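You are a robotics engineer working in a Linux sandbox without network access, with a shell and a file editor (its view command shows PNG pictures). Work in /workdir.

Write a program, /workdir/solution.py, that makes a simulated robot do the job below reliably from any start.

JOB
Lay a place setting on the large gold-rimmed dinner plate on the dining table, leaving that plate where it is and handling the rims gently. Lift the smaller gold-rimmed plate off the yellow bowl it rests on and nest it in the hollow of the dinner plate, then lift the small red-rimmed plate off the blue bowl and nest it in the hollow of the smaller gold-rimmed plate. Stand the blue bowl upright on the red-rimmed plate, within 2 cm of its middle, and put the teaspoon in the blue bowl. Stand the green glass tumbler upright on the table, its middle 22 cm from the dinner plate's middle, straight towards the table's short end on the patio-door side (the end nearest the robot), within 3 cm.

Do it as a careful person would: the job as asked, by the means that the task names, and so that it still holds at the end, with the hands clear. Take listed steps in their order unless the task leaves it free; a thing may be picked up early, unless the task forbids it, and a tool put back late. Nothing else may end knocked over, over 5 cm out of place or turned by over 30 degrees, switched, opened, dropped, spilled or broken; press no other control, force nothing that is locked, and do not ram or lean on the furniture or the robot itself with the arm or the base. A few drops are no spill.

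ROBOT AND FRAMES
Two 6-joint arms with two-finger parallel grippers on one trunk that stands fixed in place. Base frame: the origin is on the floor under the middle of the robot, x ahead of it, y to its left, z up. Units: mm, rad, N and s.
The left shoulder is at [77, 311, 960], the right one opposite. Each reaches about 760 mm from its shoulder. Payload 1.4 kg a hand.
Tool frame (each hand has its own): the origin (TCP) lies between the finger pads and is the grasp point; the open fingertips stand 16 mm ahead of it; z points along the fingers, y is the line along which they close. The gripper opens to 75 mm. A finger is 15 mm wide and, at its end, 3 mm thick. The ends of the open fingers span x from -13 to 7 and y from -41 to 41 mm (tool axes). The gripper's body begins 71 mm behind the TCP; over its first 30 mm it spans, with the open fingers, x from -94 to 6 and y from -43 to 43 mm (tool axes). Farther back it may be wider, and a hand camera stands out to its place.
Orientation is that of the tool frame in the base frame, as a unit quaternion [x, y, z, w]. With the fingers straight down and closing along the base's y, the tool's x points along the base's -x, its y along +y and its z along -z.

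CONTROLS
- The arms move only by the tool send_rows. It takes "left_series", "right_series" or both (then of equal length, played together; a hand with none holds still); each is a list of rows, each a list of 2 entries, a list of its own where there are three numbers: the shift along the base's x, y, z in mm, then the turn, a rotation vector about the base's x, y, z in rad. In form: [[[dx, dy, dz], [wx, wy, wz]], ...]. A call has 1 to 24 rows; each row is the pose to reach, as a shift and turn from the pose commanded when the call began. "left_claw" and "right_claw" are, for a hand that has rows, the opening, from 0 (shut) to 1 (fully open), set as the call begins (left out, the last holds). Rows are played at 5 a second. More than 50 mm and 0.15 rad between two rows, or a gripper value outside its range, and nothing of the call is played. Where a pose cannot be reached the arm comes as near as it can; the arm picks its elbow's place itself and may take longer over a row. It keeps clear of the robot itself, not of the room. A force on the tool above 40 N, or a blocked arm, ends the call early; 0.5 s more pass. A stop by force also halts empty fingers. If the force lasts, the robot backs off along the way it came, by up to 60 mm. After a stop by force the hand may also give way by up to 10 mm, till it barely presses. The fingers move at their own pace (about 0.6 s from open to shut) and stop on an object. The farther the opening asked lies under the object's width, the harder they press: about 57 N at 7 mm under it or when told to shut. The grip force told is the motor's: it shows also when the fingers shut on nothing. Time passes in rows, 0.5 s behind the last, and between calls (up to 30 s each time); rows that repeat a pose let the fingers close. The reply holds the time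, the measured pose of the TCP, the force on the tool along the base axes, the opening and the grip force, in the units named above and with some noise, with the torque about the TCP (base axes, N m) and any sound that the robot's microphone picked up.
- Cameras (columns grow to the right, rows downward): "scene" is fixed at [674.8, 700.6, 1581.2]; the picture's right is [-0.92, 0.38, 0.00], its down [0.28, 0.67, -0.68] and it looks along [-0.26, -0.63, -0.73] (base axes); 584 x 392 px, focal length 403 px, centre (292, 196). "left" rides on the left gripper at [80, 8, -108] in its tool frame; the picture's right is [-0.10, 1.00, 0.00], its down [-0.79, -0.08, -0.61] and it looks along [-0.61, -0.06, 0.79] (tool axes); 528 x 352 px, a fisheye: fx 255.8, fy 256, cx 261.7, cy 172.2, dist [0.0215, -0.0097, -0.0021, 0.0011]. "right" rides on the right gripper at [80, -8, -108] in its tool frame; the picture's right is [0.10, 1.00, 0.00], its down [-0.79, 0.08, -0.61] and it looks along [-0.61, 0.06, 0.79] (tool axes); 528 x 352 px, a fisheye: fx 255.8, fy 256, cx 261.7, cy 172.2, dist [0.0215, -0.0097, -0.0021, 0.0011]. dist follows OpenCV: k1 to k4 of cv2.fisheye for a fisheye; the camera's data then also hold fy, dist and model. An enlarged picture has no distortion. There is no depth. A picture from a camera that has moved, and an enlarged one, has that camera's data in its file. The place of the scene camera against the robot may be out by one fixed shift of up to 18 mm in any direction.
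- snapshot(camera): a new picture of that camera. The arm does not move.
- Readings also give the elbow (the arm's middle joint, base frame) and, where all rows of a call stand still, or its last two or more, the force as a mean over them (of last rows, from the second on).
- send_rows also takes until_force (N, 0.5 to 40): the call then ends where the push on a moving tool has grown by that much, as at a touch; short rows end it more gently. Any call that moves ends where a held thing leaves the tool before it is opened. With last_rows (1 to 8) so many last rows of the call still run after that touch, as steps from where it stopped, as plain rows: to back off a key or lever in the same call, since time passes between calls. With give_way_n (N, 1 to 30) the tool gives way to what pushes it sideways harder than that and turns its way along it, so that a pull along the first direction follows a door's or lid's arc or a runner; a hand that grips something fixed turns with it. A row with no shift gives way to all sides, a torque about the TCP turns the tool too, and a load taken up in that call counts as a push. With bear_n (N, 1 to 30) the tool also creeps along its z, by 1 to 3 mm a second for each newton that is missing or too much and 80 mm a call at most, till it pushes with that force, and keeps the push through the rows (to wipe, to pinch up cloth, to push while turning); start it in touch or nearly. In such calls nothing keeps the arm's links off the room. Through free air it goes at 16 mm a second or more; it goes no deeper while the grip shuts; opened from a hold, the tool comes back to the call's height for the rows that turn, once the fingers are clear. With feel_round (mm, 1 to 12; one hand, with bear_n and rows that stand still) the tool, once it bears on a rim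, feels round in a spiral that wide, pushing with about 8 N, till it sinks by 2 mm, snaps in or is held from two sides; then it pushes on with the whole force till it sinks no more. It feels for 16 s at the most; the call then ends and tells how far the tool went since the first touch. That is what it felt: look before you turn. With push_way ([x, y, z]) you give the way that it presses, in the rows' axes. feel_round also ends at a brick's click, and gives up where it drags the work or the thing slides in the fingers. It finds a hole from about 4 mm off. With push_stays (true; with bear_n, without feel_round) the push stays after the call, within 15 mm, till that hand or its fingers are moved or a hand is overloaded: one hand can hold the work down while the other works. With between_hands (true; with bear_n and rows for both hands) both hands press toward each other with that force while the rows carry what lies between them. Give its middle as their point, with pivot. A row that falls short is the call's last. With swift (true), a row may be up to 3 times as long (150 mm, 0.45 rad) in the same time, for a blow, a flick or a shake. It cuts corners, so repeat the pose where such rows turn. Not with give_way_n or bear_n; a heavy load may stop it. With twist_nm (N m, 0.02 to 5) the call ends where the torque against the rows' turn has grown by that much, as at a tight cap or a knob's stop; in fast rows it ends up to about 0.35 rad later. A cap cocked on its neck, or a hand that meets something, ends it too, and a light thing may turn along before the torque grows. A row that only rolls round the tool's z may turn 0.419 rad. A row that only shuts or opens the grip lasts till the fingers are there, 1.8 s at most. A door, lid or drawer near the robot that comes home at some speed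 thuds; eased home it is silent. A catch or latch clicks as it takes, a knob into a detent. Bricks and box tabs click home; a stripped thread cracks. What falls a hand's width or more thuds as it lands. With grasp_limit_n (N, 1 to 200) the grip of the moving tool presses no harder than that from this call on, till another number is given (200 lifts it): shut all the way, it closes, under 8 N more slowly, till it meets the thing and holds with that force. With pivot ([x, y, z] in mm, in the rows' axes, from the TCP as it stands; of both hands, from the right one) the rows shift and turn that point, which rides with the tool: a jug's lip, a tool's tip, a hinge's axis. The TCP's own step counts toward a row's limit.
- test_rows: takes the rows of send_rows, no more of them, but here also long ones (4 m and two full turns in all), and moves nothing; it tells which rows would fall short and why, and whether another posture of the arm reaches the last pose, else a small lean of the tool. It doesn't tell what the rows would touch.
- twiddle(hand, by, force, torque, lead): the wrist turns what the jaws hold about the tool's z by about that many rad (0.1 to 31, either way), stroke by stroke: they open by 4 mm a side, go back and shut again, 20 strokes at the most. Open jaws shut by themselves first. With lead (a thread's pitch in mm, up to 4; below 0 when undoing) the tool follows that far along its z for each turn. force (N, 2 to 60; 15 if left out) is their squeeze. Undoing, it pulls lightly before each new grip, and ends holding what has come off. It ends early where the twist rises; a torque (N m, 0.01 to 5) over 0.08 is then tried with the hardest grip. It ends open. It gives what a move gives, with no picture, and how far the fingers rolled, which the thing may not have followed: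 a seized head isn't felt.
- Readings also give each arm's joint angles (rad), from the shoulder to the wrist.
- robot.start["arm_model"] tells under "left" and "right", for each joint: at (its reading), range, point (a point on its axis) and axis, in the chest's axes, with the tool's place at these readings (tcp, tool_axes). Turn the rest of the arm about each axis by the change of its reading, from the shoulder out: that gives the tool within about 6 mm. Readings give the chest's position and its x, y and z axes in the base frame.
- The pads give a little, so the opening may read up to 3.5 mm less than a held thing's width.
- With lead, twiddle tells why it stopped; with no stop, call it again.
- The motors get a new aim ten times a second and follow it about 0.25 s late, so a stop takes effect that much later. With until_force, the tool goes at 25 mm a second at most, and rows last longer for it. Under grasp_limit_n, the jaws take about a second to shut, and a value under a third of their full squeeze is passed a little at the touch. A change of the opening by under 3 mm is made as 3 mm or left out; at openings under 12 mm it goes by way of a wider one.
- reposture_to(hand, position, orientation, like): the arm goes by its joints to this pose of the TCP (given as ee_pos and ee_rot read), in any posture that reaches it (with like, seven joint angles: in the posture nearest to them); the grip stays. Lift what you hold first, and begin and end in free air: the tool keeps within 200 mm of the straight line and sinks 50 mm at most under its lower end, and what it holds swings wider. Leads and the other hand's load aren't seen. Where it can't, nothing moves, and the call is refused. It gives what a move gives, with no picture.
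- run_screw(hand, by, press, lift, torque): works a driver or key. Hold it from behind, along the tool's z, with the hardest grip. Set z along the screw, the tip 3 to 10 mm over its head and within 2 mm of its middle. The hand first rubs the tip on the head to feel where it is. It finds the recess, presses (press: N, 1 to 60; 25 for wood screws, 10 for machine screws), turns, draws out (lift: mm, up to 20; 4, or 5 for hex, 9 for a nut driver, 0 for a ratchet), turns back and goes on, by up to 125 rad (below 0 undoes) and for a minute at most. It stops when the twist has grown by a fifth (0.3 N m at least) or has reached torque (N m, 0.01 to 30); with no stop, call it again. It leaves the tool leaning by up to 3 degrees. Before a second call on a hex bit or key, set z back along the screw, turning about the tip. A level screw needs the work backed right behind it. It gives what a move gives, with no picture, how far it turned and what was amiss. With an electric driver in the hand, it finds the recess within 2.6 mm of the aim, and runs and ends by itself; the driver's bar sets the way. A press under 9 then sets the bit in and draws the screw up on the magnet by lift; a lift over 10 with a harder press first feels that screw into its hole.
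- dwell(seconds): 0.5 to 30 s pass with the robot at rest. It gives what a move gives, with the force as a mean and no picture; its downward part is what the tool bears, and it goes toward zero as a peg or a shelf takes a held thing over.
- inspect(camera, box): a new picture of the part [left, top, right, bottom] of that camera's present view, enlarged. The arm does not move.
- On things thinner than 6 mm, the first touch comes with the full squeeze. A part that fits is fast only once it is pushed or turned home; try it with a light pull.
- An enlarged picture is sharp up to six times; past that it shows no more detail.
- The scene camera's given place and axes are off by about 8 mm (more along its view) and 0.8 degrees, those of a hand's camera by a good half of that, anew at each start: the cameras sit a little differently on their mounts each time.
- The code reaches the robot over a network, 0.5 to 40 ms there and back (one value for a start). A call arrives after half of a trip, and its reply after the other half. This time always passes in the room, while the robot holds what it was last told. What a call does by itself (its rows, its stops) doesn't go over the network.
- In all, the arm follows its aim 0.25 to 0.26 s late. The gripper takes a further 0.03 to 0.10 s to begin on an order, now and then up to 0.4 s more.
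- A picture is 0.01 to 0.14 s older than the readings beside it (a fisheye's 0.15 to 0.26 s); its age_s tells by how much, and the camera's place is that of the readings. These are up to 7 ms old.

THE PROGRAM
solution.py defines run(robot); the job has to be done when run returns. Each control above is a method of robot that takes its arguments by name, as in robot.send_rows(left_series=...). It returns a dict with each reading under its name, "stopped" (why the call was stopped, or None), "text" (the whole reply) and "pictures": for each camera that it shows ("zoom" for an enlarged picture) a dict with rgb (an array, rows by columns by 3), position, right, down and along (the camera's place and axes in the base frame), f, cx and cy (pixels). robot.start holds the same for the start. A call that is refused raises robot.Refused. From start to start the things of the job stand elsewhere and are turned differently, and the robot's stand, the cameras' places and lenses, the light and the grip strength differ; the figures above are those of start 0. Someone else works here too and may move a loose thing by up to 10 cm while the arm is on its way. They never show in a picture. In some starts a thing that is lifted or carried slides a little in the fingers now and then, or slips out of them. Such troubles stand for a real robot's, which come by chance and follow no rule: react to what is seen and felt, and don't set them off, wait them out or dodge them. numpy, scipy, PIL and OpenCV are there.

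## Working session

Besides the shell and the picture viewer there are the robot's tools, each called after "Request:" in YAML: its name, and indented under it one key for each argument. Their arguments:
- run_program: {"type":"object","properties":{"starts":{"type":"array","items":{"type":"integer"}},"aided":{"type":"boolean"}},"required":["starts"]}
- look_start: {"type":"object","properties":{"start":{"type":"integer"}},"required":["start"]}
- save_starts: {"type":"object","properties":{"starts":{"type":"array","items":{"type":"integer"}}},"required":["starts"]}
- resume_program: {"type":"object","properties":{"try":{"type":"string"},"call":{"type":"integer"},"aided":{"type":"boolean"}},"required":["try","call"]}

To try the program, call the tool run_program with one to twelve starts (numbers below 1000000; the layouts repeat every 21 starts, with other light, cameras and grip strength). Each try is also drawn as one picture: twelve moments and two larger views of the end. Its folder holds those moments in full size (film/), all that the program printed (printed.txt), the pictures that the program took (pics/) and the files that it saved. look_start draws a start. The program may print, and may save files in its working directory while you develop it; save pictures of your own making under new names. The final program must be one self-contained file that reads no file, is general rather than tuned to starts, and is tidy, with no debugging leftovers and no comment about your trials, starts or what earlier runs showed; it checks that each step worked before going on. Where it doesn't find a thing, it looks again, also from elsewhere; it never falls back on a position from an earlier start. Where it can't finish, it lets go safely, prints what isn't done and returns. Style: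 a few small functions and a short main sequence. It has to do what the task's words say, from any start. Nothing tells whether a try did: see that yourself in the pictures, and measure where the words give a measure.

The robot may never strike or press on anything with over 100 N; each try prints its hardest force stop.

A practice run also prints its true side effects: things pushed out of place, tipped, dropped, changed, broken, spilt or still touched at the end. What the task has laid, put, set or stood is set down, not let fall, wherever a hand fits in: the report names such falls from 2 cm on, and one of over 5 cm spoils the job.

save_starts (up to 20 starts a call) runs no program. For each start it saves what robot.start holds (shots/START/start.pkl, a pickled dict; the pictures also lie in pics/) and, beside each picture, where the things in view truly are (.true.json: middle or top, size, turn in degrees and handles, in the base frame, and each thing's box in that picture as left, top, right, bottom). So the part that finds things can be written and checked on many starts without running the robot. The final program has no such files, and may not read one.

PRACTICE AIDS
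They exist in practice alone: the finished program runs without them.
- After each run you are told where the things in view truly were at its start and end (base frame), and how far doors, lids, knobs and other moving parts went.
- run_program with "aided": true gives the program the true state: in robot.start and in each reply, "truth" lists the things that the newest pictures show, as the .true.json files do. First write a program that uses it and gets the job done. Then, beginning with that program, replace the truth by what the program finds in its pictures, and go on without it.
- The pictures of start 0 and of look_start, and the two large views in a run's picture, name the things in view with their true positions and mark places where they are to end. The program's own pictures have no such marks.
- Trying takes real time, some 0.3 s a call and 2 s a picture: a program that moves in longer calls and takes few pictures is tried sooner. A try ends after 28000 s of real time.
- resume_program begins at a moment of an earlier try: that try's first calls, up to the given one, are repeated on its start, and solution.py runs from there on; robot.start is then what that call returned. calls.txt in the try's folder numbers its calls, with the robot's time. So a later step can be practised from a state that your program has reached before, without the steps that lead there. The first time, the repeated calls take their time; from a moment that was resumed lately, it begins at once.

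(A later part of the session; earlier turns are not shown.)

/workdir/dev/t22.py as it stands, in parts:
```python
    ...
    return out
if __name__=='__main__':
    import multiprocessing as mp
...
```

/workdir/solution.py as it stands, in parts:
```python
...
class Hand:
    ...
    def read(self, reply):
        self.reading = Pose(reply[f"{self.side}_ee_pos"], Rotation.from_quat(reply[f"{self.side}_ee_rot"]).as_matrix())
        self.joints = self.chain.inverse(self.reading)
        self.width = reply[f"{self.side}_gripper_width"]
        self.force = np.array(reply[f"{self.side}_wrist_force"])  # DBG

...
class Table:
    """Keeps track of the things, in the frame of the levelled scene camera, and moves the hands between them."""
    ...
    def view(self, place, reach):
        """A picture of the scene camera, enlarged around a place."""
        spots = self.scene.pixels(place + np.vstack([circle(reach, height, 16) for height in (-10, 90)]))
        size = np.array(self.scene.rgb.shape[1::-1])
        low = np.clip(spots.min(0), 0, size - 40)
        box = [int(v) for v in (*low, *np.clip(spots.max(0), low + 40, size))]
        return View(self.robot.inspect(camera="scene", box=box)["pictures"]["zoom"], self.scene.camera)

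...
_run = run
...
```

```bash
cd /workdir && cat dev/p5_task.py dev/dbg.py dev/drop.py
```

```text
# ---------------------------------------------------------------- planning

# start and rest: the thing's poses where it is taken and let go. grip: the tool's pose in the thing's axes.
Plan = namedtuple("Plan", "cost hand start grip rest height", defaults=[None] * 5)


def hold(tip, rot):
    """The pose of the tool that has its fingertips at this point."""
    return Pose(tip - rot @ TIP, rot)


def pitched(pose, pitch, about):
    """The tool's pose turned about a point till the fingers point so many degrees below level."""
    return pose.turned_about(about, unit(np.cross(UP, pose.axis)) * np.radians(pitch + 90 - tilt_of(pose.axis)))


def all_round(pose, step=10):
    return [pose @ Pose(rot=turn(np.radians(heading) * UP)) for heading in range(0, 360, step)]


def rim_grips(dish, slope, depth, inset=1):
    """Grips that pinch a wall of this slope."""
    tip = np.array([inset - dish.radius, 0, dish.height - 2]) + (depth - 1) * attitude(0, slope)[:, 2]
    return [(hold(tip, attitude(0, slope, roll)) @ Pose([4, 0, 0]), 0) for roll in (-90, 90)]


def grips_for(table, thing):
    """Grips for a thing, each with a cost."""
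    if thing is GLASS:
        return [(Pose([0, 0, 58], attitude(0, pitch)), abs(pitch - 70) / 5) for pitch in range(40, 101, 10)]
    if thing is SPOON:
        return [(hold([14, 0, 7 * abs(np.cos(np.radians(pitch)))], attitude(heading, pitch)), (pitch - 90) ** 2 / 80)
                for heading in (0, 180) for pitch in range(50, 121, 10)]
    if thing is BOWL:
        return rim_grips(BOWL, 72, 20, inset=4)
    if table.raised(thing):
        return rim_grips(thing, RIM_SLOPE, 26 if thing is DESSERT else 15)
    under = [Pose([17 - thing.radius, 0, 3], attitude(0, pitch, roll)) for pitch in (22, 27, 32) for roll in (-90, 90)]
    return [(hold(p.pos + STEPS[thing].opening / 2 * np.abs(p.rot[:, 1]), p.rot), 0) for p in under]


def run_in(table, thing, grasp):
    """The pose from which the hand takes a last look, and the one from which it slides onto the thing."""
    if thing in PLATES and table.raised(thing):
        return grasp.backed(45).moved(65 * UP), grasp.backed(38)
    if thing in PLATES:
        return grasp.backed(45).moved(65 * UP), grasp.moved(8 * UP - 30 * grasp.heading)
    ahead = {BOWL: 38, SPOON: 22, GLASS: 65}[thing]
    return grasp.backed(ahead + 25), grasp.backed(ahead)


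def rests_for(thing, place):
    """Poses, each with a cost, in which the thing may be let go at a place."""
    if thing is not SPOON:
        return [(pose, 0) for pose in all_round(Pose(place))]
    rests = []
    for roll in (0, -20, 20, -40, 40):
        leaning = Pose([21, 0, abs(roll) / 12], turn([0, np.radians(39), 0]) @ turn([np.radians(roll), 0, 0]))
        rests += [(pose @ leaning @ Pose([-60, 0, 0]), roll ** 2 / 150) for pose in all_round(Pose(place))]
    return rests


def landing(thing, rest, grip):
    """The tool's pose as the thing touches down. A plate lands far side first, which keeps the hand off the table."""
    tool = rest @ grip
    return pitched(tool, 25, rest.pos + 0.6 * thing.radius * tool.heading) if thing in PLATES else tool


def at_height(pose, height):
    return Pose([*pose.pos[:2], height], pose.rot)


def aloft(thing, pose, grip, height):
    """The tool's pose with the thing held at a height over a pose. A plate leans back into the fingers."""
    tool = at_height(pose, height) @ grip
    return pitched(tool, CARRY_PITCH, tool(TIP)).moved(-8 * UP) if thing in PLATES else tool


def carry_cost(table, hand, thing, grip, start, rest, height):
    """The risk of carrying a thing at a height from above one pose to above another."""
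    if thing is SPOON:
        outline = np.linspace([-60, 0, 0], [60, 0, 0], 5)
    else:
        outline = np.vstack([circle(thing.radius, 0.8 * thing.height, 16), circle(0.7 * thing.radius, 0, 12)])
    way = [aloft(thing, start.towards(rest, part), grip, height) for part in np.linspace(0, 1, 9)]
    balls = np.vstack([np.c_[(tool @ grip.inverse())(outline), np.zeros(len(outline))] for tool in way])
    leverage = max(np.cos(hand.joints_for(tool)[4]) for tool in way) * (thing is DESSERT)
    return crowding(table.gaps(balls, [thing])) + max(table.risk(hand, tool, 5, [thing]) for tool in way) + 40 * leverage ** 4


def plan_carry(table, hand, thing, place, holds):
    """The best of the holds (cost, pose of the thing, grip), with a rest at the place and a low, safe way there."""
    near, pairs, rests = [thing] if thing is GLASS else [thing, *PLATES], [], {}
    for cost, start, grip in holds:
        if grip not in rests:
            rests[grip] = [(extra + table.risk(hand, landing(thing, rest, grip), STEPS[thing].opening, near), rest)
                           for rest, extra in rests_for(thing, place)]
        pairs += [(cost + more + 3 * np.linalg.norm(start.step_to(rest)[1]), start, grip, rest)
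                  for more, rest in rests[grip] if more < BARRED]
    best = Plan(BARRED)
    for cost, start, grip, rest in sorted(pairs, key=lambda pair: pair[0])[:40]:
        for rise in (30, 50, 70, 90, 110):
            if cost + rise / 10 < best.cost:
                height = max(start.pos[2], rest.pos[2]) + rise
                more = rise / 10 + carry_cost(table, hand, thing, grip, start, rest, height)
                best = min(best, Plan(cost + more, hand, start, grip, rest, height), key=lambda plan: plan.cost)
    return best


def plan_move(table, thing, place):
    """Chooses the hand, the grip and the way to take a thing from where it is to a place."""
    pose, plans = table.where[thing], []
    near = [thing, {DESSERT: YELLOW, SIDE: BOWL}.get(thing)] if table.raised(thing) else [thing, *PLATES]
    starts = [pose] if thing is SPOON else all_round(pose)
    for hand in table.hands:
        holds, crossing = [], max(0, -hand.outward * pose.pos[1]) / 30
        for (grip, cost), start in itertools.product(grips_for(table, thing), starts):
            poses = start @ grip, *run_in(table, thing, start @ grip)
            holds.append((cost + crossing + max(table.risk(hand, p, STEPS[thing].opening, near) for p in poses), start, grip))
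        plans.append(plan_carry(table, hand, thing, place, [h for h in holds if h[0] < BARRED]))
    best = min(plans, key=lambda plan: plan.cost)
    if best.cost >= BARRED:
        raise Setback(f"there is no room to move the {thing.name}")
    return best


# ---------------------------------------------------------------- taking and setting down

def tr(table, tag, thing, hand):  # DBG
    key = {DESSERT: 'dessert', SIDE: 'side', BOWL: 'blue', SPOON: 'spoon', GLASS: 'tumbler'}[thing]  # DBG
    t = [np.int64([*t['centre'], t['tilt'], t['yaw']]) for t in table.robot.snapshot(camera='scene')['truth'] if key in t['name']] if 'truth' in table.robot.start else ''  # DBG
    dbg(tag, key, *t, 'tip', hand.pose(TIP), 'pitch', tilt_of(hand.pose.axis) - 90, 'w', hand.width, 'F', hand.force)  # DBG


def place_for(table, thing):
    step = STEPS[thing]
    return table.where[step.base].pos + step.offset


def approach(table, thing):
    """Brings an open hand right before the thing, starting anew if the thing is moved meanwhile; gives the plan."""
    for _ in range(4):
        table.look_over()
        table.nearby(STEPS[thing].base)
        table.locate(thing)
        plan = plan_move(table, thing, place_for(table, thing))
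        hand, (viewpoint, before) = plan.hand, run_in(table, thing, plan.start @ plan.grip)
        dbg('PLAN', thing.name, hand.side, plan.cost, [(round(np.degrees(np.arctan2(q.axis[1], q.axis[0]))), round(tilt_of(q.axis) - 90)) for q in (plan.start @ plan.grip, plan.rest @ plan.grip)], plan.height)
        for extra in (0, 30, 60):
            table.travel(hand, viewpoint.moved(extra * UP))
            seen = table.sight(hand, thing)
            if seen:
                break
        if seen or stays(table, thing, hidden=False):
            hand.go(before, within=2, opening=STEPS[thing].opening)
            if stays(table, thing, hidden=True):
                return plan
            hand.glide(viewpoint)
        table.park(hand)
    raise Setback(f"the {thing.name} is not where it was seen")


def stays(table, thing, hidden):
    """Whether the scene camera sees a thing still where it was; hidden is the answer if it does not see it at all."""
    last, now = table.where[thing], table.nearby(thing)
    return apart(now.pos, last.pos) < 8 if now else hidden


def take(table, thing, plan):
    hand, grasp = plan.hand, plan.start @ plan.grip
    if thing is SPOON:
        hand.go(grasp.moved(9 * UP), within=2, pace=6)
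        hand.sink(28)
    elif thing in PLATES and not table.raised(thing):
        hand.sink(20)
        hand.glide(at_height(grasp, min(grasp.pos[2], hand.pose.pos[2]) - 4), pace=4)
    else:
        hand.glide(grasp, pace=6)
        if np.linalg.norm(hand.pose.pos - grasp.pos) > 8:
            raise Setback(f"the fingers did not get round the {thing.name}")
    tr(table, 'at', thing, hand)  # DBG
    for squeeze in (GENTLE, STEPS[thing].squeeze):
        hand.grip(0, grasp_limit_n=squeeze)
    tr(table, 'shut', thing, hand)  # DBG
    check_hold(hand, thing)


def check_hold(hand, thing):
    if not hand.holding:
        raise Setback(f"the {thing.name} is not in the fingers")


def grip_now(table, hand, thing, grip):
    """The grip as it has become, seen by the scene camera where that is possible."""
    check_hold(hand, thing)
    expected = hand.pose @ grip.inverse()
    seen = thing.ring and table.spot(thing, expected, 45)
    if not seen:
        return grip
    dbg('held', expected, seen, 'tip', Pose(seen.pos, turn_between(expected.axis, seen.axis) @ expected.rot).inverse()(hand.pose(TIP)) + [thing.radius, 0, -thing.height])
    return Pose(seen.pos, turn_between(expected.axis, seen.axis) @ expected.rot).inverse() @ hand.pose


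def carry(table, thing, plan):
    """Lifts the gripped thing and brings it over its place, following that if it is moved; gives the last plan."""
    hand, base = plan.hand, STEPS[thing].base
    hand.go(aloft(thing, plan.start, plan.grip, plan.height), within=8, pace=12)
    tr(table, 'lift', thing, hand)  # DBG
    for _ in range(3):
        plan = plan._replace(grip=grip_now(table, hand, thing, plan.grip))
        if aloft(thing, plan.start, plan.grip, plan.height).pos[2] > hand.pose.pos[2] + 12:
            hand.go(aloft(thing, plan.start, plan.grip, plan.height), within=8, pace=12)
        hand.go(aloft(thing, plan.rest, plan.grip, plan.height), within=35 if thing in PLATES else 6)
        tr(table, 'over', thing, hand)  # DBG
        if stays(table, base, hidden=True):
            return plan
        holds = [(0, at_height(plan.rest, plan.height - 30), plan.grip)]
        plan = plan_carry(table, hand, thing, place_for(table, thing), holds)
        if plan.cost >= BARRED:
            break
    raise Setback(f"the {base.name} has been moved")


def lay_plate(table, plate, plan):
    """Lands the plate's far side, lowers the near side on the opened finger, and draws the finger out."""
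    hand, grip = plan.hand, grip_now(table, plan.hand, plate, plan.grip)
    hand.go(landing(plate, plan.rest, grip).moved(16 * UP), pace=12)
    tr(table, 'low', plate, hand)  # DBG
    grip = grip_now(table, hand, plate, grip)
    hand.land(landing(plate, plan.rest, grip))
    tr(table, 'touch', plate, hand)  # DBG
    hand.grip(13)
    tr(table, 'open', plate, hand)  # DBG
    ahead = hand.pose.heading
    flat = pitched(plan.rest @ grip, 29, plan.rest.pos - plate.radius * ahead + (plate.height - 2) * UP).moved(2 * UP)
    hand.glide(flat, pace=3)
    tr(table, 'flat', plate, hand)  # DBG
    hand.glide(hand.pose.moved(-34 * ahead + 10 * UP), pace=4)
    tr(table, 'out', plate, hand)  # DBG
    hand.glide(hand.pose.moved(-10 * ahead + 60 * UP))


def set_down(table, thing, plan):
    """Lowers the bowl, the spoon or the tumbler to its rest and lets go."""
    hand, grip = plan.hand, grip_now(table, plan.hand, thing, plan.grip)
    if thing is SPOON:
        table.sight(hand, BOWL)
    hand.go((plan.rest @ grip).moved(24 * UP), pace=12)
    grip = grip_now(table, hand, thing, grip)
    tr(table, 'low', thing, hand)  # DBG
    if thing is BOWL:
        hand.land(plan.rest @ grip)
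    else:
        hand.sink(24 if thing is SPOON else 48)
    tr(table, 'touch', thing, hand)  # DBG
    hand.grip(STEPS[thing].opening)
    tr(table, 'open', thing, hand)  # DBG
    hand.glide(hand.pose.moved(75 * UP) if thing is SPOON else hand.pose.backed(75), pace=8)
    tr(table, 'out', thing, hand)  # DBG


def let_go(table):
    """Sets down whatever a hand still holds, right where it is, and takes the hands away."""
    for hand in table.hands:
        if hand.holding:
            hand.sink(hand.pose.pos[2] - TABLE)
        if hand.shut:
            hand.grip(min(hand.width + 20, FULL_OPENING))
        if hand.pose.pos[2] < TABLE + 160:
            hand.glide(hand.pose.backed(40), pace=8)
            hand.glide(hand.pose.moved(60 * UP))
        table.park(hand)


# ---------------------------------------------------------------- the job

def in_place(table, thing):
    """Looks whether a thing is where the job wants it."""
    if thing is SPOON:
        bowl = table.locate(BOWL)
        return bowl_holds_something(table.view(bowl.pos, 100), bowl)
    pose = table.locate(thing)
    table.nearby(STEPS[thing].base)
    place = place_for(table, thing)
    dbg('RESULT', thing.name, pose.pos - place, tilt_of(pose.axis))
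    return apart(pose.pos, place) < (22 if thing is GLASS else 15) and abs(pose.pos[2] - place[2]) < 8 and tilt_of(pose.axis) < 4


def put_in_place(table, thing):
    for _ in range(4):
        try:
            plan = approach(table, thing)
            take(table, thing, plan)
            plan = carry(table, thing, plan)
            (lay_plate if thing in PLATES else set_down)(table, thing, plan)
            table.where[thing] = plan.rest if thing is not SPOON else table.where[thing]
            table.park(plan.hand)
        except Setback as setback:
            print(f"Setback with the {thing.name}: {setback}")
            dbg('SETBACK', setback)
            let_go(table)
        if in_place(table, thing):
            return
    raise Setback(f"the {thing.name} would not go to its place")


def run(robot):
    table, to_do = Table(robot), list(STEPS)
    try:
        table.survey()
        while to_do:
            put_in_place(table, to_do[0])
            to_do.pop(0)
        print("The place is laid.")
    except (Setback, robot.Refused) as setback:
        print(f"Giving up, as {setback}. Not in place: {', '.join(thing.name for thing in to_do)}.")
        let_go(table)
np.set_printoptions(precision=1, suppress=True, linewidth=200)
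_lines = []
def dbg(*a, level=1):
    def f(x):
        if isinstance(x, Pose): return '%s/%s' % (x.pos, np.degrees(np.arcsin(np.clip(x.axis[:2], -1, 1))))
        if isinstance(x, (float, np.floating)): return '%.2f' % x
        return str(x)
    _lines.append('%3d %s%s' % (len(_log), '    ' * (level - 1), ' '.join(map(f, a))))
_log = []
_run = run
def run(robot):
    import pickle
    log = _log; log.append(('start', {}, robot.start))
    class Proxy:
        start, Refused = robot.start, robot.Refused
        def __getattr__(self, name):
            def call(**kw):
                r = getattr(robot, name)(**kw); log.append((name, kw, r))
                extra = [l for l in r['text'].split('\n') if name == 'send_rows' and not l.startswith(('clock', 'left_', 'right_', 'chest', 'left joints', 'right joints', 'stops so far'))]
                if extra or r['stopped']: dbg('!!', r['stopped'], extra)
                return r
            return call
    try:
        _run(Proxy())
    finally:
        pickle.dump(log, open('log.pkl', 'wb')); open('dbg.txt', 'w').write('\n'.join(_lines) + '\n')

_go, _carry, _cur, _dropped = Hand.go, carry, [], set()
def carry(table, thing, plan):
    _cur[:] = [thing]
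    try:
        return _carry(table, thing, plan)
    finally:
        _cur[:] = []
def _go2(self, goal, *a, **k):
    if _cur and _cur[0] not in _dropped and _cur[0] in DROP and self.holding and apart(goal.pos, self.pose.pos) > 100:
        _dropped.add(_cur[0])
        f = np.random.default_rng(int(abs(self.robot.start['pictures']['scene']['position'][0]) * 10) + len(_dropped)).uniform(*DROP[_cur[0]])
        dbg('DROP', _cur[0].name, f)
        self.glide(self.pose.towards(goal, f))
        self.glide(goal, opening=0, grasp_limit_n=1)
        self.grip(self.width + 12); self.grip(0, grasp_limit_n=20)
        raise Setback('test drop')
    return _go(self, goal, *a, **k)
Hand.go = _go2
```

Request:
run_program:
  starts: [9,65,68,71,74,76,77,78,79,80,81,82]
  aided: true

```text
start 9: the program ran to its end; ended at 310 s after 249 calls; force stops 0; side effects: none; picture: runs/016_start9/film.png
truly, at the start (base frame, mm): gold rimmed dessert plate middle [530.0, 320.0, 859.0], turned -180.0 degrees; gold rimmed dinner plate middle [602.0, 65.0, 781.0], turned 180.0 degrees; holiday side plate middle [530.0, -209.0, 834.0], turned -180.0 degrees; blue cereal bowl middle [530.0, -210.0, 802.0], turned -180.0 degrees; green juice tumbler middle [291.0, -156.0, 813.0], turned 178.0 degrees; teaspoon middle [301.0, 320.0, 773.0], turned 120.0 degrees; pewter centerpiece dish middle [520.0, 750.0, 810.0], turned -180.0 degrees; yellow latte bowl middle [530.0, 320.0, 810.0], turned -180.0 degrees
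truly, at the end (base frame, mm): gold rimmed dessert plate middle [600.0, 66.0, 782.0], turned 159.0 degrees; gold rimmed dinner plate middle [602.0, 65.0, 781.0], turned 180.0 degrees; holiday side plate middle [602.0, 65.0, 785.0], turned -179.0 degrees; blue cereal bowl middle [601.0, 65.0, 813.0], turned -151.0 degrees; green juice tumbler middle [604.0, -150.0, 813.0], turned 178.0 degrees; teaspoon middle [612.0, 47.0, 820.0], turned 125.0 degrees; yellow latte bowl middle [530.0, 320.0, 810.0], turned 180.0 degrees
The place is laid.

start 65: the program ran to its end; ended at 318 s after 279 calls; force stops 0; side effects: none; picture: runs/016_start65/film.png
truly, at the start (base frame, mm): gold rimmed dessert plate middle [530.0, 220.0, 859.0], turned -180.0 degrees; gold rimmed dinner plate middle [582.0, -58.0, 781.0], turned 180.0 degrees; holiday side plate middle [530.0, -309.0, 834.0], turned -180.0 degrees; blue cereal bowl middle [530.0, -310.0, 802.0], turned -180.0 degrees; green juice tumbler middle [286.0, -63.0, 813.0], turned 25.0 degrees; teaspoon middle [345.0, 115.0, 773.0], turned 100.0 degrees; yellow latte bowl middle [530.0, 220.0, 810.0], turned -180.0 degrees; pewter centerpiece dish middle [520.0, 650.0, 810.0], turned -180.0 degrees; red ceramic tree middle [830.0, 250.0, 880.0], turned -180.0 degrees
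truly, at the end (base frame, mm): gold rimmed dessert plate middle [580.0, -57.0, 782.0], turned 160.0 degrees; gold rimmed dinner plate middle [582.0, -58.0, 781.0], turned 180.0 degrees; holiday side plate middle [581.0, -58.0, 785.0], turned 180.0 degrees; blue cereal bowl middle [582.0, -56.0, 813.0], turned -177.0 degrees; green juice tumbler middle [584.0, -284.0, 813.0], turned 23.0 degrees; teaspoon middle [595.0, -72.0, 820.0], turned 135.0 degrees; yellow latte bowl middle [530.0, 220.0, 810.0], turned 180.0 degrees; pewter centerpiece dish middle [520.0, 650.0, 810.0], turned -180.0 degrees
The place is laid.

start 68: the program ran to its end; ended at 300 s after 241 calls; force stops 0; side effects: none; picture: runs/016_start68/film.png
truly, at the start (base frame, mm): gold rimmed dessert plate middle [530.0, 320.0, 859.0], turned -180.0 degrees; gold rimmed dinner plate middle [495.0, 97.0, 781.0], turned 180.0 degrees; holiday side plate middle [530.0, -209.0, 834.0], turned -180.0 degrees; blue cereal bowl middle [530.0, -210.0, 802.0], turned -180.0 degrees; green juice tumbler middle [308.0, 48.0, 813.0], turned -21.0 degrees; teaspoon middle [368.0, 315.0, 773.0], turned 99.0 degrees; pewter centerpiece dish middle [520.0, 750.0, 810.0], turned -180.0 degrees; yellow latte bowl middle [530.0, 320.0, 810.0], turned -180.0 degrees
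truly, at the end (base frame, mm): gold rimmed dessert plate middle [494.0, 97.0, 782.0], turned 161.0 degrees; gold rimmed dinner plate middle [495.0, 97.0, 781.0], turned 180.0 degrees; holiday side plate middle [491.0, 100.0, 785.0], turned -164.0 degrees; blue cereal bowl middle [491.0, 101.0, 813.0], turned 163.0 degrees; green juice tumbler middle [493.0, -121.0, 813.0], turned -23.0 degrees; teaspoon middle [497.0, 82.0, 820.0], turned 112.0 degrees; yellow latte bowl middle [530.0, 320.0, 810.0], turned 180.0 degrees
The place is laid.

start 71: the program ran to its end; ended at 307 s after 246 calls; force stops 0; side effects: none; picture: runs/016_start71/film.png
truly, at the start (base frame, mm): gold rimmed dessert plate middle [530.0, 270.0, 859.0], turned -180.0 degrees; gold rimmed dinner plate middle [544.0, -14.0, 781.0], turned 180.0 degrees; holiday side plate middle [530.0, -259.0, 834.0], turned -180.0 degrees; blue cereal bowl middle [530.0, -260.0, 802.0], turned -180.0 degrees; green juice tumbler middle [349.0, -168.0, 813.0], turned 118.0 degrees; teaspoon middle [379.0, 226.0, 773.0], turned -123.0 degrees; yellow latte bowl middle [530.0, 270.0, 810.0], turned -180.0 degrees; pewter centerpiece dish middle [520.0, 700.0, 810.0], turned -180.0 degrees; red ceramic tree middle [830.0, 300.0, 880.0], turned -180.0 degrees
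truly, at the end (base frame, mm): gold rimmed dessert plate middle [544.0, -12.0, 782.0], turned 150.0 degrees; gold rimmed dinner plate middle [544.0, -14.0, 781.0], turned -180.0 degrees; holiday side plate middle [544.0, -10.0, 785.0], turned -142.0 degrees; blue cereal bowl middle [546.0, -11.0, 813.0], turned -166.0 degrees; green juice tumbler middle [549.0, -233.0, 813.0], turned 120.0 degrees; teaspoon middle [567.0, -10.0, 821.0], turned -177.0 degrees; yellow latte bowl middle [530.0, 270.0, 810.0], turned 180.0 degrees
The place is laid.

start 74: the program ran to its end; ended at 295 s after 234 calls; force stops 0; side effects: none; picture: runs/016_start74/film.png
truly, at the start (base frame, mm): gold rimmed dessert plate middle [480.0, 270.0, 859.0], turned -180.0 degrees; gold rimmed dinner plate middle [465.0, -24.0, 781.0], turned 180.0 degrees; holiday side plate middle [480.0, -259.0, 834.0], turned -180.0 degrees; blue cereal bowl middle [480.0, -260.0, 802.0], turned -180.0 degrees; green juice tumbler middle [273.0, -225.0, 813.0], turned -106.0 degrees; teaspoon middle [285.0, 280.0, 773.0], turned -97.0 degrees; yellow latte bowl middle [480.0, 270.0, 810.0], turned -180.0 degrees; red ceramic tree middle [780.0, 300.0, 880.0], turned -180.0 degrees; pewter centerpiece dish middle [470.0, 700.0, 810.0], turned -180.0 degrees
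truly, at the end (base frame, mm): gold rimmed dessert plate middle [464.0, -23.0, 782.0], turned 158.0 degrees; gold rimmed dinner plate middle [465.0, -24.0, 781.0], turned -180.0 degrees; holiday side plate middle [462.0, -26.0, 785.0], turned -177.0 degrees; blue cereal bowl middle [460.0, -28.0, 813.0], turned -178.0 degrees; green juice tumbler middle [465.0, -241.0, 813.0], turned -101.0 degrees; dining table top [740.0, 775.0, 770.0], turned -180.0 degrees; teaspoon middle [482.0, -27.0, 820.0], turned -171.0 degrees; yellow latte bowl middle [480.0, 270.0, 810.0], turned -180.0 degrees
The place is laid.

start 76: the program ran to its end; ended at 314 s after 245 calls; force stops 0; side effects: none; picture: runs/016_start76/film.png
truly, at the start (base frame, mm): gold rimmed dessert plate middle [530.0, 320.0, 859.0], turned -180.0 degrees; gold rimmed dinner plate middle [525.0, 56.0, 781.0], turned 180.0 degrees; holiday side plate middle [530.0, -209.0, 834.0], turned -180.0 degrees; blue cereal bowl middle [530.0, -210.0, 802.0], turned -180.0 degrees; green juice tumbler middle [312.0, -79.0, 813.0], turned -96.0 degrees; teaspoon middle [316.0, 204.0, 773.0], turned -72.0 degrees; pewter centerpiece dish middle [520.0, 750.0, 810.0], turned -180.0 degrees; yellow latte bowl middle [530.0, 320.0, 810.0], turned -180.0 degrees
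truly, at the end (base frame, mm): gold rimmed dessert plate middle [525.0, 57.0, 782.0], turned 149.0 degrees; gold rimmed dinner plate middle [525.0, 56.0, 781.0], turned -180.0 degrees; holiday side plate middle [526.0, 57.0, 785.0], turned -149.0 degrees; blue cereal bowl middle [525.0, 57.0, 813.0], turned 178.0 degrees; green juice tumbler middle [525.0, -156.0, 813.0], turned -96.0 degrees; teaspoon middle [530.0, 78.0, 821.0], turned -112.0 degrees; yellow latte bowl middle [530.0, 320.0, 810.0], turned 180.0 degrees
The place is laid.

start 77: the program ran to its end; ended at 312 s after 245 calls; force stops 0; side effects: none; picture: runs/016_start77/film.png
truly, at the start (base frame, mm): gold rimmed dessert plate middle [480.0, 270.0, 859.0], turned -180.0 degrees; gold rimmed dinner plate middle [551.0, 23.0, 781.0], turned 180.0 degrees; holiday side plate middle [480.0, -259.0, 834.0], turned -180.0 degrees; blue cereal bowl middle [480.0, -260.0, 802.0], turned -180.0 degrees; green juice tumbler middle [233.0, -41.0, 813.0], turned -136.0 degrees; teaspoon middle [288.0, 180.0, 773.0], turned -177.0 degrees; yellow latte bowl middle [480.0, 270.0, 810.0], turned -180.0 degrees; red ceramic tree middle [780.0, 300.0, 880.0], turned -180.0 degrees; pewter centerpiece dish middle [470.0, 700.0, 810.0], turned -180.0 degrees
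truly, at the end (base frame, mm): gold rimmed dessert plate middle [550.0, 23.0, 782.0], turned 168.0 degrees; gold rimmed dinner plate middle [551.0, 23.0, 781.0], turned 180.0 degrees; holiday side plate middle [549.0, 24.0, 785.0], turned -160.0 degrees; blue cereal bowl middle [551.0, 26.0, 813.0], turned 178.0 degrees; green juice tumbler middle [552.0, -191.0, 813.0], turned -142.0 degrees; teaspoon middle [572.0, 24.0, 820.0], turned -174.0 degrees; yellow latte bowl middle [480.0, 270.0, 810.0], turned 179.0 degrees
The place is laid.

start 78: the program ran to its end; ended at 406 s after 274 calls; force stops 0; side effects: none; picture: runs/016_start78/film.png
truly, at the start (base frame, mm): gold rimmed dessert plate middle [480.0, 320.0, 859.0], turned -180.0 degrees; gold rimmed dinner plate middle [444.0, 98.0, 781.0], turned 180.0 degrees; holiday side plate middle [480.0, -209.0, 834.0], turned -180.0 degrees; blue cereal bowl middle [480.0, -210.0, 802.0], turned -180.0 degrees; green juice tumbler middle [311.0, -164.0, 813.0], turned 99.0 degrees; teaspoon middle [314.0, 296.0, 773.0], turned 34.0 degrees; pewter centerpiece dish middle [470.0, 750.0, 810.0], turned -180.0 degrees; yellow latte bowl middle [480.0, 320.0, 810.0], turned -180.0 degrees
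truly, at the end (base frame, mm): gold rimmed dessert plate middle [442.0, 99.0, 782.0], turned 161.0 degrees; gold rimmed dinner plate middle [444.0, 98.0, 781.0], turned -180.0 degrees; holiday side plate middle [445.0, 97.0, 785.0], turned -178.0 degrees; blue cereal bowl middle [444.0, 97.0, 813.0], turned -178.0 degrees; green juice tumbler middle [440.0, -117.0, 813.0], turned 98.0 degrees; teaspoon middle [439.0, 77.0, 821.0], turned 80.0 degrees
The place is laid.

start 79: the program ran to its end; ended at 399 s after 270 calls; force stops 0; side effects: none; picture: runs/016_start79/film.png
truly, at the start (base frame, mm): gold rimmed dessert plate middle [480.0, 270.0, 859.0], turned -180.0 degrees; gold rimmed dinner plate middle [520.0, 19.0, 781.0], turned 180.0 degrees; holiday side plate middle [480.0, -259.0, 834.0], turned -180.0 degrees; blue cereal bowl middle [480.0, -260.0, 802.0], turned -180.0 degrees; green juice tumbler middle [251.0, -88.0, 813.0], turned 100.0 degrees; teaspoon middle [313.0, 228.0, 773.0], turned -85.0 degrees; pewter centerpiece dish middle [470.0, 700.0, 810.0], turned -180.0 degrees; yellow latte bowl middle [480.0, 270.0, 810.0], turned -180.0 degrees
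truly, at the end (base frame, mm): gold rimmed dessert plate middle [519.0, 19.0, 782.0], turned 159.0 degrees; gold rimmed dinner plate middle [520.0, 19.0, 781.0], turned -180.0 degrees; holiday side plate middle [520.0, 18.0, 785.0], turned -178.0 degrees; blue cereal bowl middle [519.0, 18.0, 813.0], turned 174.0 degrees; green juice tumbler middle [518.0, -194.0, 813.0], turned 101.0 degrees; teaspoon middle [541.0, 15.0, 821.0], turned -170.0 degrees
The place is laid.

start 80: the program ran to its end; ended at 378 s after 266 calls; force stops 0; side effects: none; picture: runs/016_start80/film.png
truly, at the start (base frame, mm): gold rimmed dessert plate middle [530.0, 270.0, 859.0], turned -180.0 degrees; gold rimmed dinner plate middle [528.0, 20.0, 781.0], turned 180.0 degrees; holiday side plate middle [530.0, -259.0, 834.0], turned -180.0 degrees; blue cereal bowl middle [530.0, -260.0, 802.0], turned -180.0 degrees; green juice tumbler middle [334.0, -201.0, 813.0], turned -100.0 degrees; teaspoon middle [333.0, 272.0, 773.0], turned -1.0 degrees; yellow latte bowl middle [530.0, 270.0, 810.0], turned -180.0 degrees; pewter centerpiece dish middle [520.0, 700.0, 810.0], turned -180.0 degrees; red ceramic tree middle [830.0, 300.0, 880.0], turned -180.0 degrees
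truly, at the end (base frame, mm): gold rimmed dessert plate middle [526.0, 22.0, 782.0], turned 159.0 degrees; gold rimmed dinner plate middle [528.0, 20.0, 781.0], turned 180.0 degrees; holiday side plate middle [526.0, 22.0, 785.0], turned 174.0 degrees; blue cereal bowl middle [530.0, 25.0, 813.0], turned -172.0 degrees; green juice tumbler middle [526.0, -199.0, 813.0], turned -99.0 degrees; teaspoon middle [518.0, 6.0, 821.0], turned 69.0 degrees; yellow latte bowl middle [530.0, 270.0, 810.0], turned 180.0 degrees
The place is laid.

start 81: the program ran to its end; ended at 302 s after 234 calls; force stops 0; side effects: none; picture: runs/016_start81/film.png
truly, at the start (base frame, mm): gold rimmed dessert plate middle [530.0, 270.0, 859.0], turned -180.0 degrees; gold rimmed dinner plate middle [522.0, 11.0, 781.0], turned 180.0 degrees; holiday side plate middle [530.0, -259.0, 834.0], turned -180.0 degrees; blue cereal bowl middle [530.0, -260.0, 802.0], turned -180.0 degrees; green juice tumbler middle [273.0, -254.0, 813.0], turned -97.0 degrees; teaspoon middle [301.0, 287.0, 773.0], turned -78.0 degrees; yellow latte bowl middle [530.0, 270.0, 810.0], turned -180.0 degrees; pewter centerpiece dish middle [520.0, 700.0, 810.0], turned -180.0 degrees; red ceramic tree middle [830.0, 300.0, 880.0], turned -180.0 degrees
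truly, at the end (base frame, mm): gold rimmed dessert plate middle [522.0, 13.0, 782.0], turned 157.0 degrees; gold rimmed dinner plate middle [522.0, 11.0, 781.0], turned -180.0 degrees; holiday side plate middle [523.0, 12.0, 785.0], turned 175.0 degrees; blue cereal bowl middle [522.0, 13.0, 813.0], turned -179.0 degrees; green juice tumbler middle [526.0, -209.0, 813.0], turned -97.0 degrees; teaspoon middle [540.0, 23.0, 821.0], turned -162.0 degrees; yellow latte bowl middle [530.0, 270.0, 810.0], turned 180.0 degrees
The place is laid.

start 82: the program ran to its end; ended at 305 s after 243 calls; force stops 0; side effects: none; picture: runs/016_start82/film.png
truly, at the start (base frame, mm): gold rimmed dessert plate middle [530.0, 320.0, 859.0], turned -180.0 degrees; gold rimmed dinner plate middle [534.0, 56.0, 781.0], turned 180.0 degrees; holiday side plate middle [530.0, -209.0, 834.0], turned -180.0 degrees; blue cereal bowl middle [530.0, -210.0, 802.0], turned -180.0 degrees; green juice tumbler middle [361.0, -172.0, 813.0], turned 174.0 degrees; teaspoon middle [329.0, 273.0, 773.0], turned -151.0 degrees; pewter centerpiece dish middle [520.0, 750.0, 810.0], turned -180.0 degrees; yellow latte bowl middle [530.0, 320.0, 810.0], turned -180.0 degrees
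truly, at the end (base frame, mm): gold rimmed dessert plate middle [533.0, 57.0, 782.0], turned 149.0 degrees; gold rimmed dinner plate middle [533.0, 56.0, 781.0], turned 180.0 degrees; holiday side plate middle [534.0, 54.0, 785.0], turned 165.0 degrees; blue cereal bowl middle [533.0, 55.0, 813.0], turned -176.0 degrees; green juice tumbler middle [534.0, -161.0, 813.0], turned 174.0 degrees; dining table top [790.0, 825.0, 770.0], turned -180.0 degrees; teaspoon middle [551.0, 66.0, 821.0], turned -150.0 degrees; yellow latte bowl middle [530.0, 320.0, 810.0], turned 180.0 degrees
The place is laid.
```

```bash
cd /workdir; mkdir -p bak/v016 && cp dev/p*.py bak/v016/; grep -H "SETBACK\|!!" runs/016_*/dbg.txt | cut -c1-260; echo; grep -H "find teaspoon" runs/016_*/dbg.txt | awk '{print $1, $NF}' | tr '\n' ' ' | sed 's/runs\/016_start//g; s/\/dbg.txt:[0-9]*//g'; echo; grep -H " held " runs/016_*/dbg.txt | awk -F'tip' '{print substr($1,15,3), $2}' | tr '\n' ' ' | cut -c1-3500; ls runs/016_start9; cat dev/d.sh dev/drops.py
```

```text
65 0.60 65 0.68 65 0.65 65 0.49 65 0.50 65 0.48 68 0.59 68 0.65 68 0.73 68 0.60 71 0.57 71 0.62 71 0.73 71 0.54 71 0.53 71 0.56 74 0.52 74 0.77 74 0.77 74 0.67 76 0.64 76 0.76 76 0.78 76 0.55 76 0.55 76 0.54 77 0.57 77 0.83 77 0.78 77 0.39 77 0.35 77 0.32 78 0.72 78 0.77 78 0.64 78 0.43 78 0.42 78 0.42 79 0.71 79 0.78 79 0.83 79 0.40 79 0.38 79 0.42 80 0.56 80 0.50 80 0.44 80 0.45 80 0.41 80 0.43 80 0.46 80 0.45 80 0.51 80 0.49 80 0.45 80 0.43 80 0.40 80 0.38 80 0.47 80 0.44 80 0.51 80 0.48 80 0.46 80 0.40 80 0.49 80 0.57 80 0.70 80 0.43 80 0.45 80 0.46 81 0.52 81 0.76 81 0.76 81 0.68 82 0.68 82 0.89 82 0.78 82 0.37 82 0.35 82 0.35 9 0.51 9 0.63 9 0.58 9 0.58 
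65/  [25.4  0.5 -6.1] 65/  [26.6  0.8 -2.6] 65/  [27.   0.   0.4] 65/  [16.7  4.7 -3.1] 65/  [16.   7.4  3.1] 65/  [15.9  5.8  3.4] 65/  [ 10.4  -7.2 -19.5] 65/  [  9.1  -3.  -15.6] 65/  [  9.7  -2.5 -15.2] 68/  [26.7 -0.6 -5. ] 68/  [25.9 -2.3 -5.8] 68/  [25.   0.5 -5.5] 68/  [14.6  4.6 -2.6] 68/  [15.5  5.2 -0.5] 68/  [15.4  5.6  0.2] 68/  [ 12.8  15.9 -18.3] 68/  [ 14.9  16.3 -15.5] 68/  [ 16.5  16.6 -14. ] 71/  [27.2 -0.7 -7.1] 71/  [27.9 -2.1 -4.3] 71/  [28.8 -1.4 -3.2] 71/  [10.9  2.3 -0.4] 71/  [10.1  4.5 -5.7] 71/  [10.7  2.9 -6.9] 71/  [ 8.7 -9.8 -3.3] 71/  [10.3 -6.8  1.7] 71/  [10.2 -8.1  0.8] 74/  [27.3  3.6 -7.9] 74/  [21.6  2.7 -2.2] 74/  [22.5  4.1 -0.2] 74/  [16.1 -1.1  0.1] 74/  [ 7.4  1.8 -4.3] 74/  [ 9.3 -2.5 -4. ] 74/  [  9.6   5.2 -18.1] 74/  [ 12.    6.5 -17.1] 74/  [ 12.5   6.5 -16.2] 76/  [27.4  0.9 -6. ] 76/  [20.5  1.1 -2.9] 76/  [21.6  2.9 -2.4] 76/  [14.9  7.3 -0.9] 76/  [15.   8.2 -4.2] 76/  [15.9  5.4 -4.4] 76/  [ 10.6  -0.7 -19.8] 76/  [ 13.    0.  -16.6] 76/  [ 13.8  -2.  -16.4] 77/  [26.9  9.5 -4.8] 77/  [24.9  9.1 -3.7] 77/  [26.5  9.7 -1.1] 77/  [14.  -2.9 -3.7] 77/  [14.6 -5.2 -1.5] 77/  [16.4 -7.3 -0.6] 77/  [ 10.7   3.8 -13.7] 77/  [ 12.5   5.3 -12.1] 77/  [ 13.    5.8 -11.6] 78/  [27.6  0.6 -7.6] 78/  [25.7 -0.2 -6. ] 78/  [25.7 -1.9 -4.4] 78/  [15.3  1.  -3.2] 78/  [17.6  3.6  2.1] 78/  [17.1  3.9  2.9] 78/  [ 13.3   5.  -18.2] 78/  [ 13.6   3.  -13.6] 78/  [ 13.9   2.6 -13.9] 79/  [29.4  3.6 -6.3] 79/  [27.8  1.4 -5.3] 79/  [27.6  0.5 -3.8] 79/  [15.5 -0.6 -3.2] 79/  [17.7 -0.5 -0.8] 79/  [17.3 -0.9 -0.3] 79/  [ 12.5  16.2 -23.9] 79/  [ 14.   12.7 -20.7] 79/  [ 13.6  10.6 -20.4] 80/  [25.   1.1 -5.5] 80/  [25.8  0.3 -4.4] 80/  [26.7  1.4 -3.4] 80/  [14.7 -2.2 -2.8] 80/  [12.6 -2.2 -0.2] 80/  [13.2 -4.  -0.6] 80/  [ 11.9  -4.6 -19.7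] 80/  [ 11.4  -3.9 -15.2] 80/  [ 12.2  -6.8 -16.3] 81/  [25.9  1.9 -5.4] 81/  [20.3  7.9  0.9] 81/  [20.7  7.2  4.4] 81/  [13.3  2.  -2.4] 81/  [9.1 4.4 2.2] 81/  [9.8 5.3 2.3] 81/  [ 13.7  -2.7 -17.7] 81/  [  9.3  -0.1 -16.5] 81/  [  9.8   0.5 -16. ] 82/  [23.9  0.3 -7.3] 82/  [23.2 -0.2 -6.5] 82/  [24.   0.4 -5. ] 82/  [15.5 -1.6 -3.5] 82/  [16.3 -0.2 -1.2] 82/  [17.1 -1.8 -0.6] 82/  [ 11.5  -1.1 -20.1] 82/  [ 13.4  -1.  -17.1] 82/  [ 13.9  -3.1 -16.7] 9/d  [30.1  1.2 -5.8] 9/d  [31.3  1.3 -1.5] 9/d  [18.3  1.  -3.8] 9/d  [18.2  5.4  0. ] 9/d  [17.6  6.6  0.1] 9/d  [ 10.7  -1.6 -20.8] 9/d  [  5.6   1.4 -25.8] 9/d  [ 11.8  -2.9 -15.1] 
calls.txt
dbg.txt
film
film.png
log.pkl
pics
printed.txt
solution.py
#!/bin/bash
# d.sh run from to [level]
awk -v a=${2:-0} -v b=${3:-9999} '$1>=a && $1<=b' /workdir/runs/$1/dbg.txt | { case ${4:-1} in 1) grep -v '^....    ';; l) grep -v '^....    [ f]';; 2) grep -v '^....        ';; *) cat;; esac; } | tr -s ' ' | cut -c1-190
import sys,pickle,re,glob,numpy as np
for run in sorted(glob.glob('runs/'+sys.argv[1]+'*')):
    log=pickle.load(open(run+'/log.pkl','rb')); print('==',run)
    def T(i):
        t={}
        for n,k,r in log[:i]: t.update({x['name']:x for x in r.get('truth') or [] if 'centre' in x})
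        return t
    on=False
    for l in open(run+'/dbg.txt'):
        i=int(l[:4]) if l[:4].strip().isdigit() else 0
        if 'DROP' in l: print(l.strip()); on=True
        m=re.match(r'\s*\d+ PLAN (smaller|red|blue|tea|green).*(left|right) (.*)',l)
        if m and on and (len(sys.argv)<3 or m[1] in sys.argv[2]):
            key={'smaller':'dessert','red':'side','blue':'blue','tea':'spoon','green':'tumbler'}[m[1]]; t=T(i)
            a=[x for n,x in t.items() if key in n][0]; d=np.array([x for n,x in t.items() if 'dinner' in n][0]['centre'])
            print(i,key,'rel',np.int64(a['centre']-d*[1,1,0]-[0,0,770]),'tilt',a['tilt'],'dinner',np.int64(d[:2]),m[2],m[3])
        m=re.match(r'\s*\d+ (shut|lift) (\w+).* w ([\d.]+)',l)
        if m and on and (len(sys.argv)<3 or m[2] in sys.argv[2]): print('    ',m[1],m[3],end='\n' if m[1]=='lift' or m[3]=='0.00' else '')
```

```bash
cd /workdir && grep "find teaspoon" runs/016_start80/dbg.txt | tr -s ' ' | cut -c1-100; cat dev/show.py dev/data.py; ls dev shots | tr '\n' ' '
```

```text
165 find teaspoon [303.2 285.8 770. ]/[0. 0.] 0.56
166 find teaspoon [304.2 285.8 770. ]/[0. 0.] 0.50
167 find teaspoon [ 753. -224.4 770. ]/[0. 0.] 0.44
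168 find teaspoon [ 752.6 -225.8 770. ]/[0. 0.] 0.45
169 find teaspoon [165.3 11.9 770. ]/[0. 0.] 0.41
170 find teaspoon [168.6 14.6 770. ]/[0. 0.] 0.43
171 find teaspoon [388.9 319.1 770. ]/[0. 0.] 0.46
172 find teaspoon [391.2 315.3 770. ]/[0. 0.] 0.45
173 find teaspoon [302. 285.6 770. ]/[0. 0.] 0.51
174 find teaspoon [304. 285.6 770. ]/[0. 0.] 0.49
175 find teaspoon [ 752.3 -225.3 770. ]/[0. 0.] 0.45
176 find teaspoon [ 753.1 -224.4 770. ]/[0. 0.] 0.43
177 find teaspoon [ 523.6 -292.7 770. ]/[0. 0.] 0.40
178 find teaspoon [ 485.3 -290.3 770. ]/[0. 0.] 0.38
179 find teaspoon [388.9 318.7 770. ]/[0. 0.] 0.47
180 find teaspoon [391.5 314.4 770. ]/[0. 0.] 0.44
181 find teaspoon [302. 285.2 770. ]/[0. 0.] 0.51
182 find teaspoon [304. 285.8 770. ]/[0. 0.] 0.48
184 find teaspoon [402.2 265.2 770. ]/[0. 0.] 0.46
186 find teaspoon [753.4 129.3 770. ]/[0. 0.] 0.40
188 find teaspoon [305.3 283.9 770. ]/[0. 0.] 0.49
190 find teaspoon [307.4 289.1 770. ]/[0. 0.] 0.57
193 find teaspoon [310. 284.8 770. ]/[0. 0.] 0.70
196 find teaspoon [387.3 319.8 770. ]/[0. 0.] 0.43
197 find teaspoon [388. 318.4 770. ]/[0. 0.] 0.45
198 find teaspoon [361.3 237. 770. ]/[0. 0.] 0.46
import sys,pickle,cv2,numpy as np
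log=pickle.load(open(f'runs/{sys.argv[1]}/log.pkl','rb')); ims=[]
for a in sys.argv[2:]:
    i=int(a)
    while not log[i][2]['pictures']: i-=1
    v=list(log[i][2]['pictures'].values())[0]['rgb'][:,:,::-1]
    k=min(528/v.shape[1],352/v.shape[0]); v=cv2.resize(v,None,fx=k,fy=k,interpolation=cv2.INTER_AREA)
    im=np.zeros((352,528,3),np.uint8); im[:v.shape[0],:v.shape[1]]=v; cv2.putText(im,str(i),(5,25),0,.8,(0,0,255),2); ims.append(im)
n=3 if len(ims)!=4 and len(ims)>2 else min(2,len(ims))
while len(ims)%n: ims.append(ims[0]*0)
cv2.imwrite('dev/a.png',np.vstack([np.hstack(ims[j:j+n]) for j in range(0,len(ims),n)]))
import sys; sys.path.insert(0,'/workdir/dev')
from sol import *
import pickle,json,time,glob
np.set_printoptions(precision=1,suppress=True,linewidth=200)
def truth(i):
    T={}
    for j in (i%21,i%21+21):
      for c in('scene','left','right'):
        try:
          for t in json.load(open(f'/workdir/shots/{j}/pics/000_{c}.true.json'))['things']: T[t['name']]=t
        except FileNotFoundError: pass
    return T
def grid(ims,n,path='/workdir/dev/a.png'):
    ims=[np.clip(np.nan_to_num(i),0,255).astype(np.uint8) for i in ims]
    ims=[i[:,:,::-1] if i.ndim==3 else cv2.cvtColor(i,cv2.COLOR_GRAY2BGR) for i in ims]
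    while len(ims)%n: ims.append(ims[0]*0)
    cv2.imwrite(path,np.vstack([np.hstack(ims[j:j+n]) for j in range(0,len(ims),n)]))
dev: a.png arm.py b.png build.sh d.sh data.py dbg.py drop.py drops.py ed.py hv.pkl kin.py lag.py lag2.py logwrap.py ov.py ov0.png ov1.png ov2.png p0_head.py p1_geom.py p2_vision.py p3_hand.py p4_table.py p5_task.py res.py show.py sol.py t1.pkl t1.py t10.py t11.py t12.py t13.py t14.py t15.py t2.py t20.py t21.py t22.py t23.py t3.py t4.py t5.py t6.py t7.pkl t7.py t8.py t9.py trace.py va.py vis.py x1.py  shots: 0 1 10 11 12 13 14 15 16 17 18 19 2 20 21 22 23 24 25 26 27 28 29 3 30 31 32 33 34 35 36 37 38 39 4 5 6 7 8 9 
```

```bash
cd /workdir && python3 dev/show.py 016_start80 165 166 188 190 193 172
```

```text
(no output)
```

View /workdir/dev/a.png

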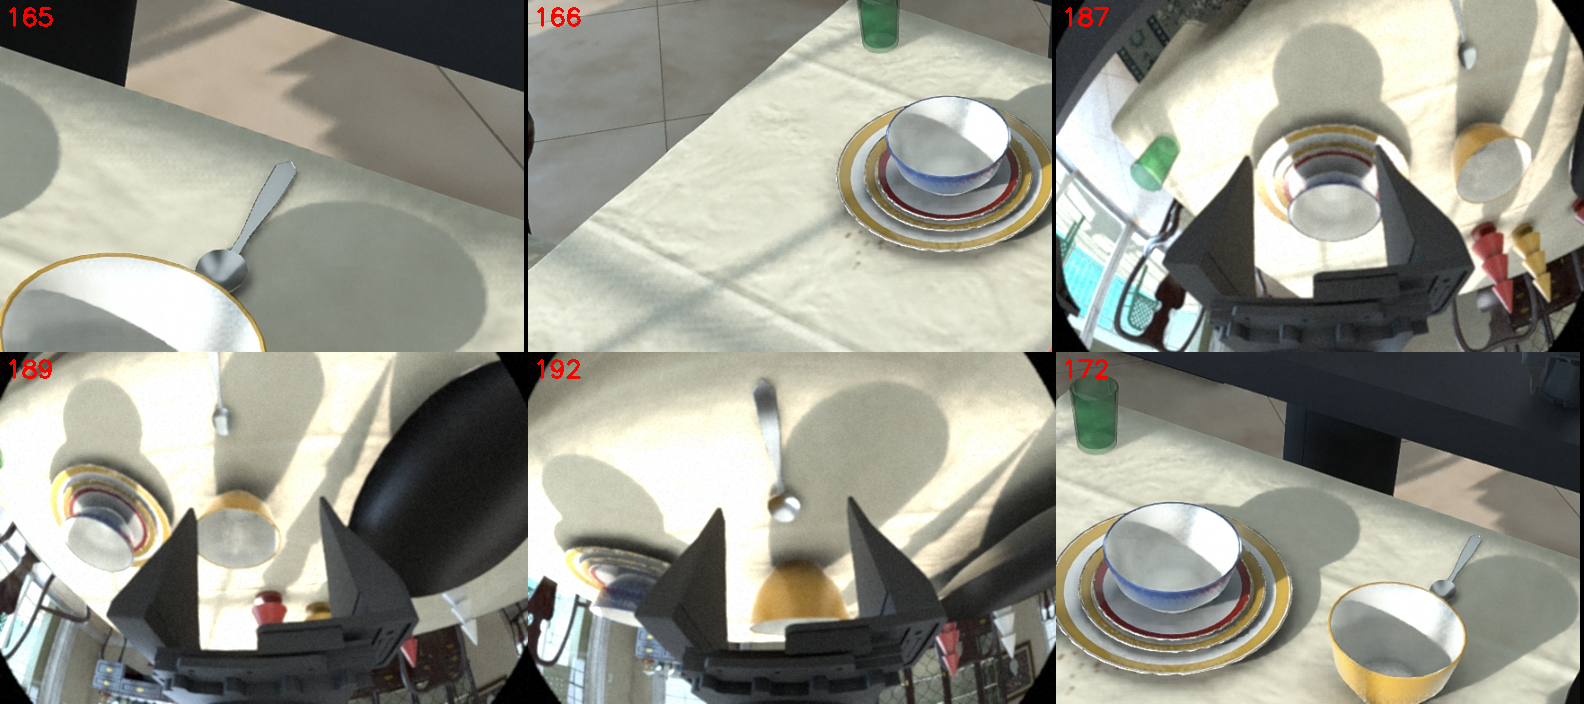

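```bash
cd /workdir && nproc && cat > dev/replay.py <<'E'
# replay a logged run through its own solution.py, recording every find() call
import sys,pickle,glob,os,types,io,contextlib,numpy as np
from multiprocessing import Pool
def one(run):
    out=run+'/finds.pkl'
    if os.path.exists(out): return run,'have'
    log=pickle.load(open(run+'/log.pkl','rb'))
    m=types.ModuleType('m'); exec(compile(open(run+'/solution.py').read(),'s','exec'),m.__dict__)
    class R:
        start=log[0][2]; i=0
        class Refused(Exception): pass
        def __getattr__(s,name):
            def call(**kw):
                R.i+=1
                assert log[R.i][0]==name,(R.i,name,log[R.i][0])
                return log[R.i][2]
            return call
    rec=[];tab=[]
    f0,i0=m.find,m.Table.__init__
    def init(s,r): i0(s,r); tab.append(s)
    m.Table.__init__=init
    P=lambda p:(p.pos,p.rot)
    def find(view,thing,around,reach,doubt,*a):
        r=f0(view,thing,around,reach,doubt,*a)
        j=R.i
        while not any(p['rgb'].shape==view.rgb.shape and np.array_equal(p['rgb'],view.rgb) for p in log[j][2]['pictures'].values()): j-=1
        rec.append(dict(i=j,thing=thing.name,cam=P(view.camera),around=P(around),reach=reach,doubt=doubt,found=r and (P(r.pose),r.seen),where={t.name:P(p) for t,p in tab[0].where.items()}))
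        return r
    m.find=find
    try:
        with contextlib.redirect_stdout(io.StringIO()): m._run(R())
        st='ok'
    except (AssertionError,IndexError) as e: st=repr(e)
    pickle.dump(rec,open(out,'wb')); return run,st,R.i,len(log)
if __name__=='__main__':
    with Pool(os.cpu_count()) as p:
        for r in p.imap(one,sorted(sum((glob.glob('runs/'+a+'*') for a in sys.argv[1:]),[]))): print(*r,end='; ')
E
time OMP_NUM_THREADS=1 timeout 570 python3 dev/replay.py 014 016
```

```text
2
runs/014_start0 ok 278 279; runs/014_start20 ok 236 237; runs/014_start4 ok 238 239; runs/014_start43 ok 243 244; runs/014_start45 ok 242 243; runs/014_start48 ok 236 237; runs/014_start49 ok 248 249; runs/014_start51 ok 330 331; runs/014_start52 ok 253 254; runs/014_start54 ok 233 234; runs/016_start65 ok 279 280; runs/016_start68 ok 241 242; runs/016_start71 ok 246 247; runs/016_start74 ok 234 235; runs/016_start76 ok 245 246; runs/016_start77 ok 245 246; runs/016_start78 ok 274 275; runs/016_start79 ok 270 271; runs/016_start80 ok 266 267; runs/016_start81 ok 234 235; runs/016_start82 ok 243 244; runs/016_start9 ok 249 250; 
real	9m12.203s
user	14m58.018s
sys	0m3.987s
```

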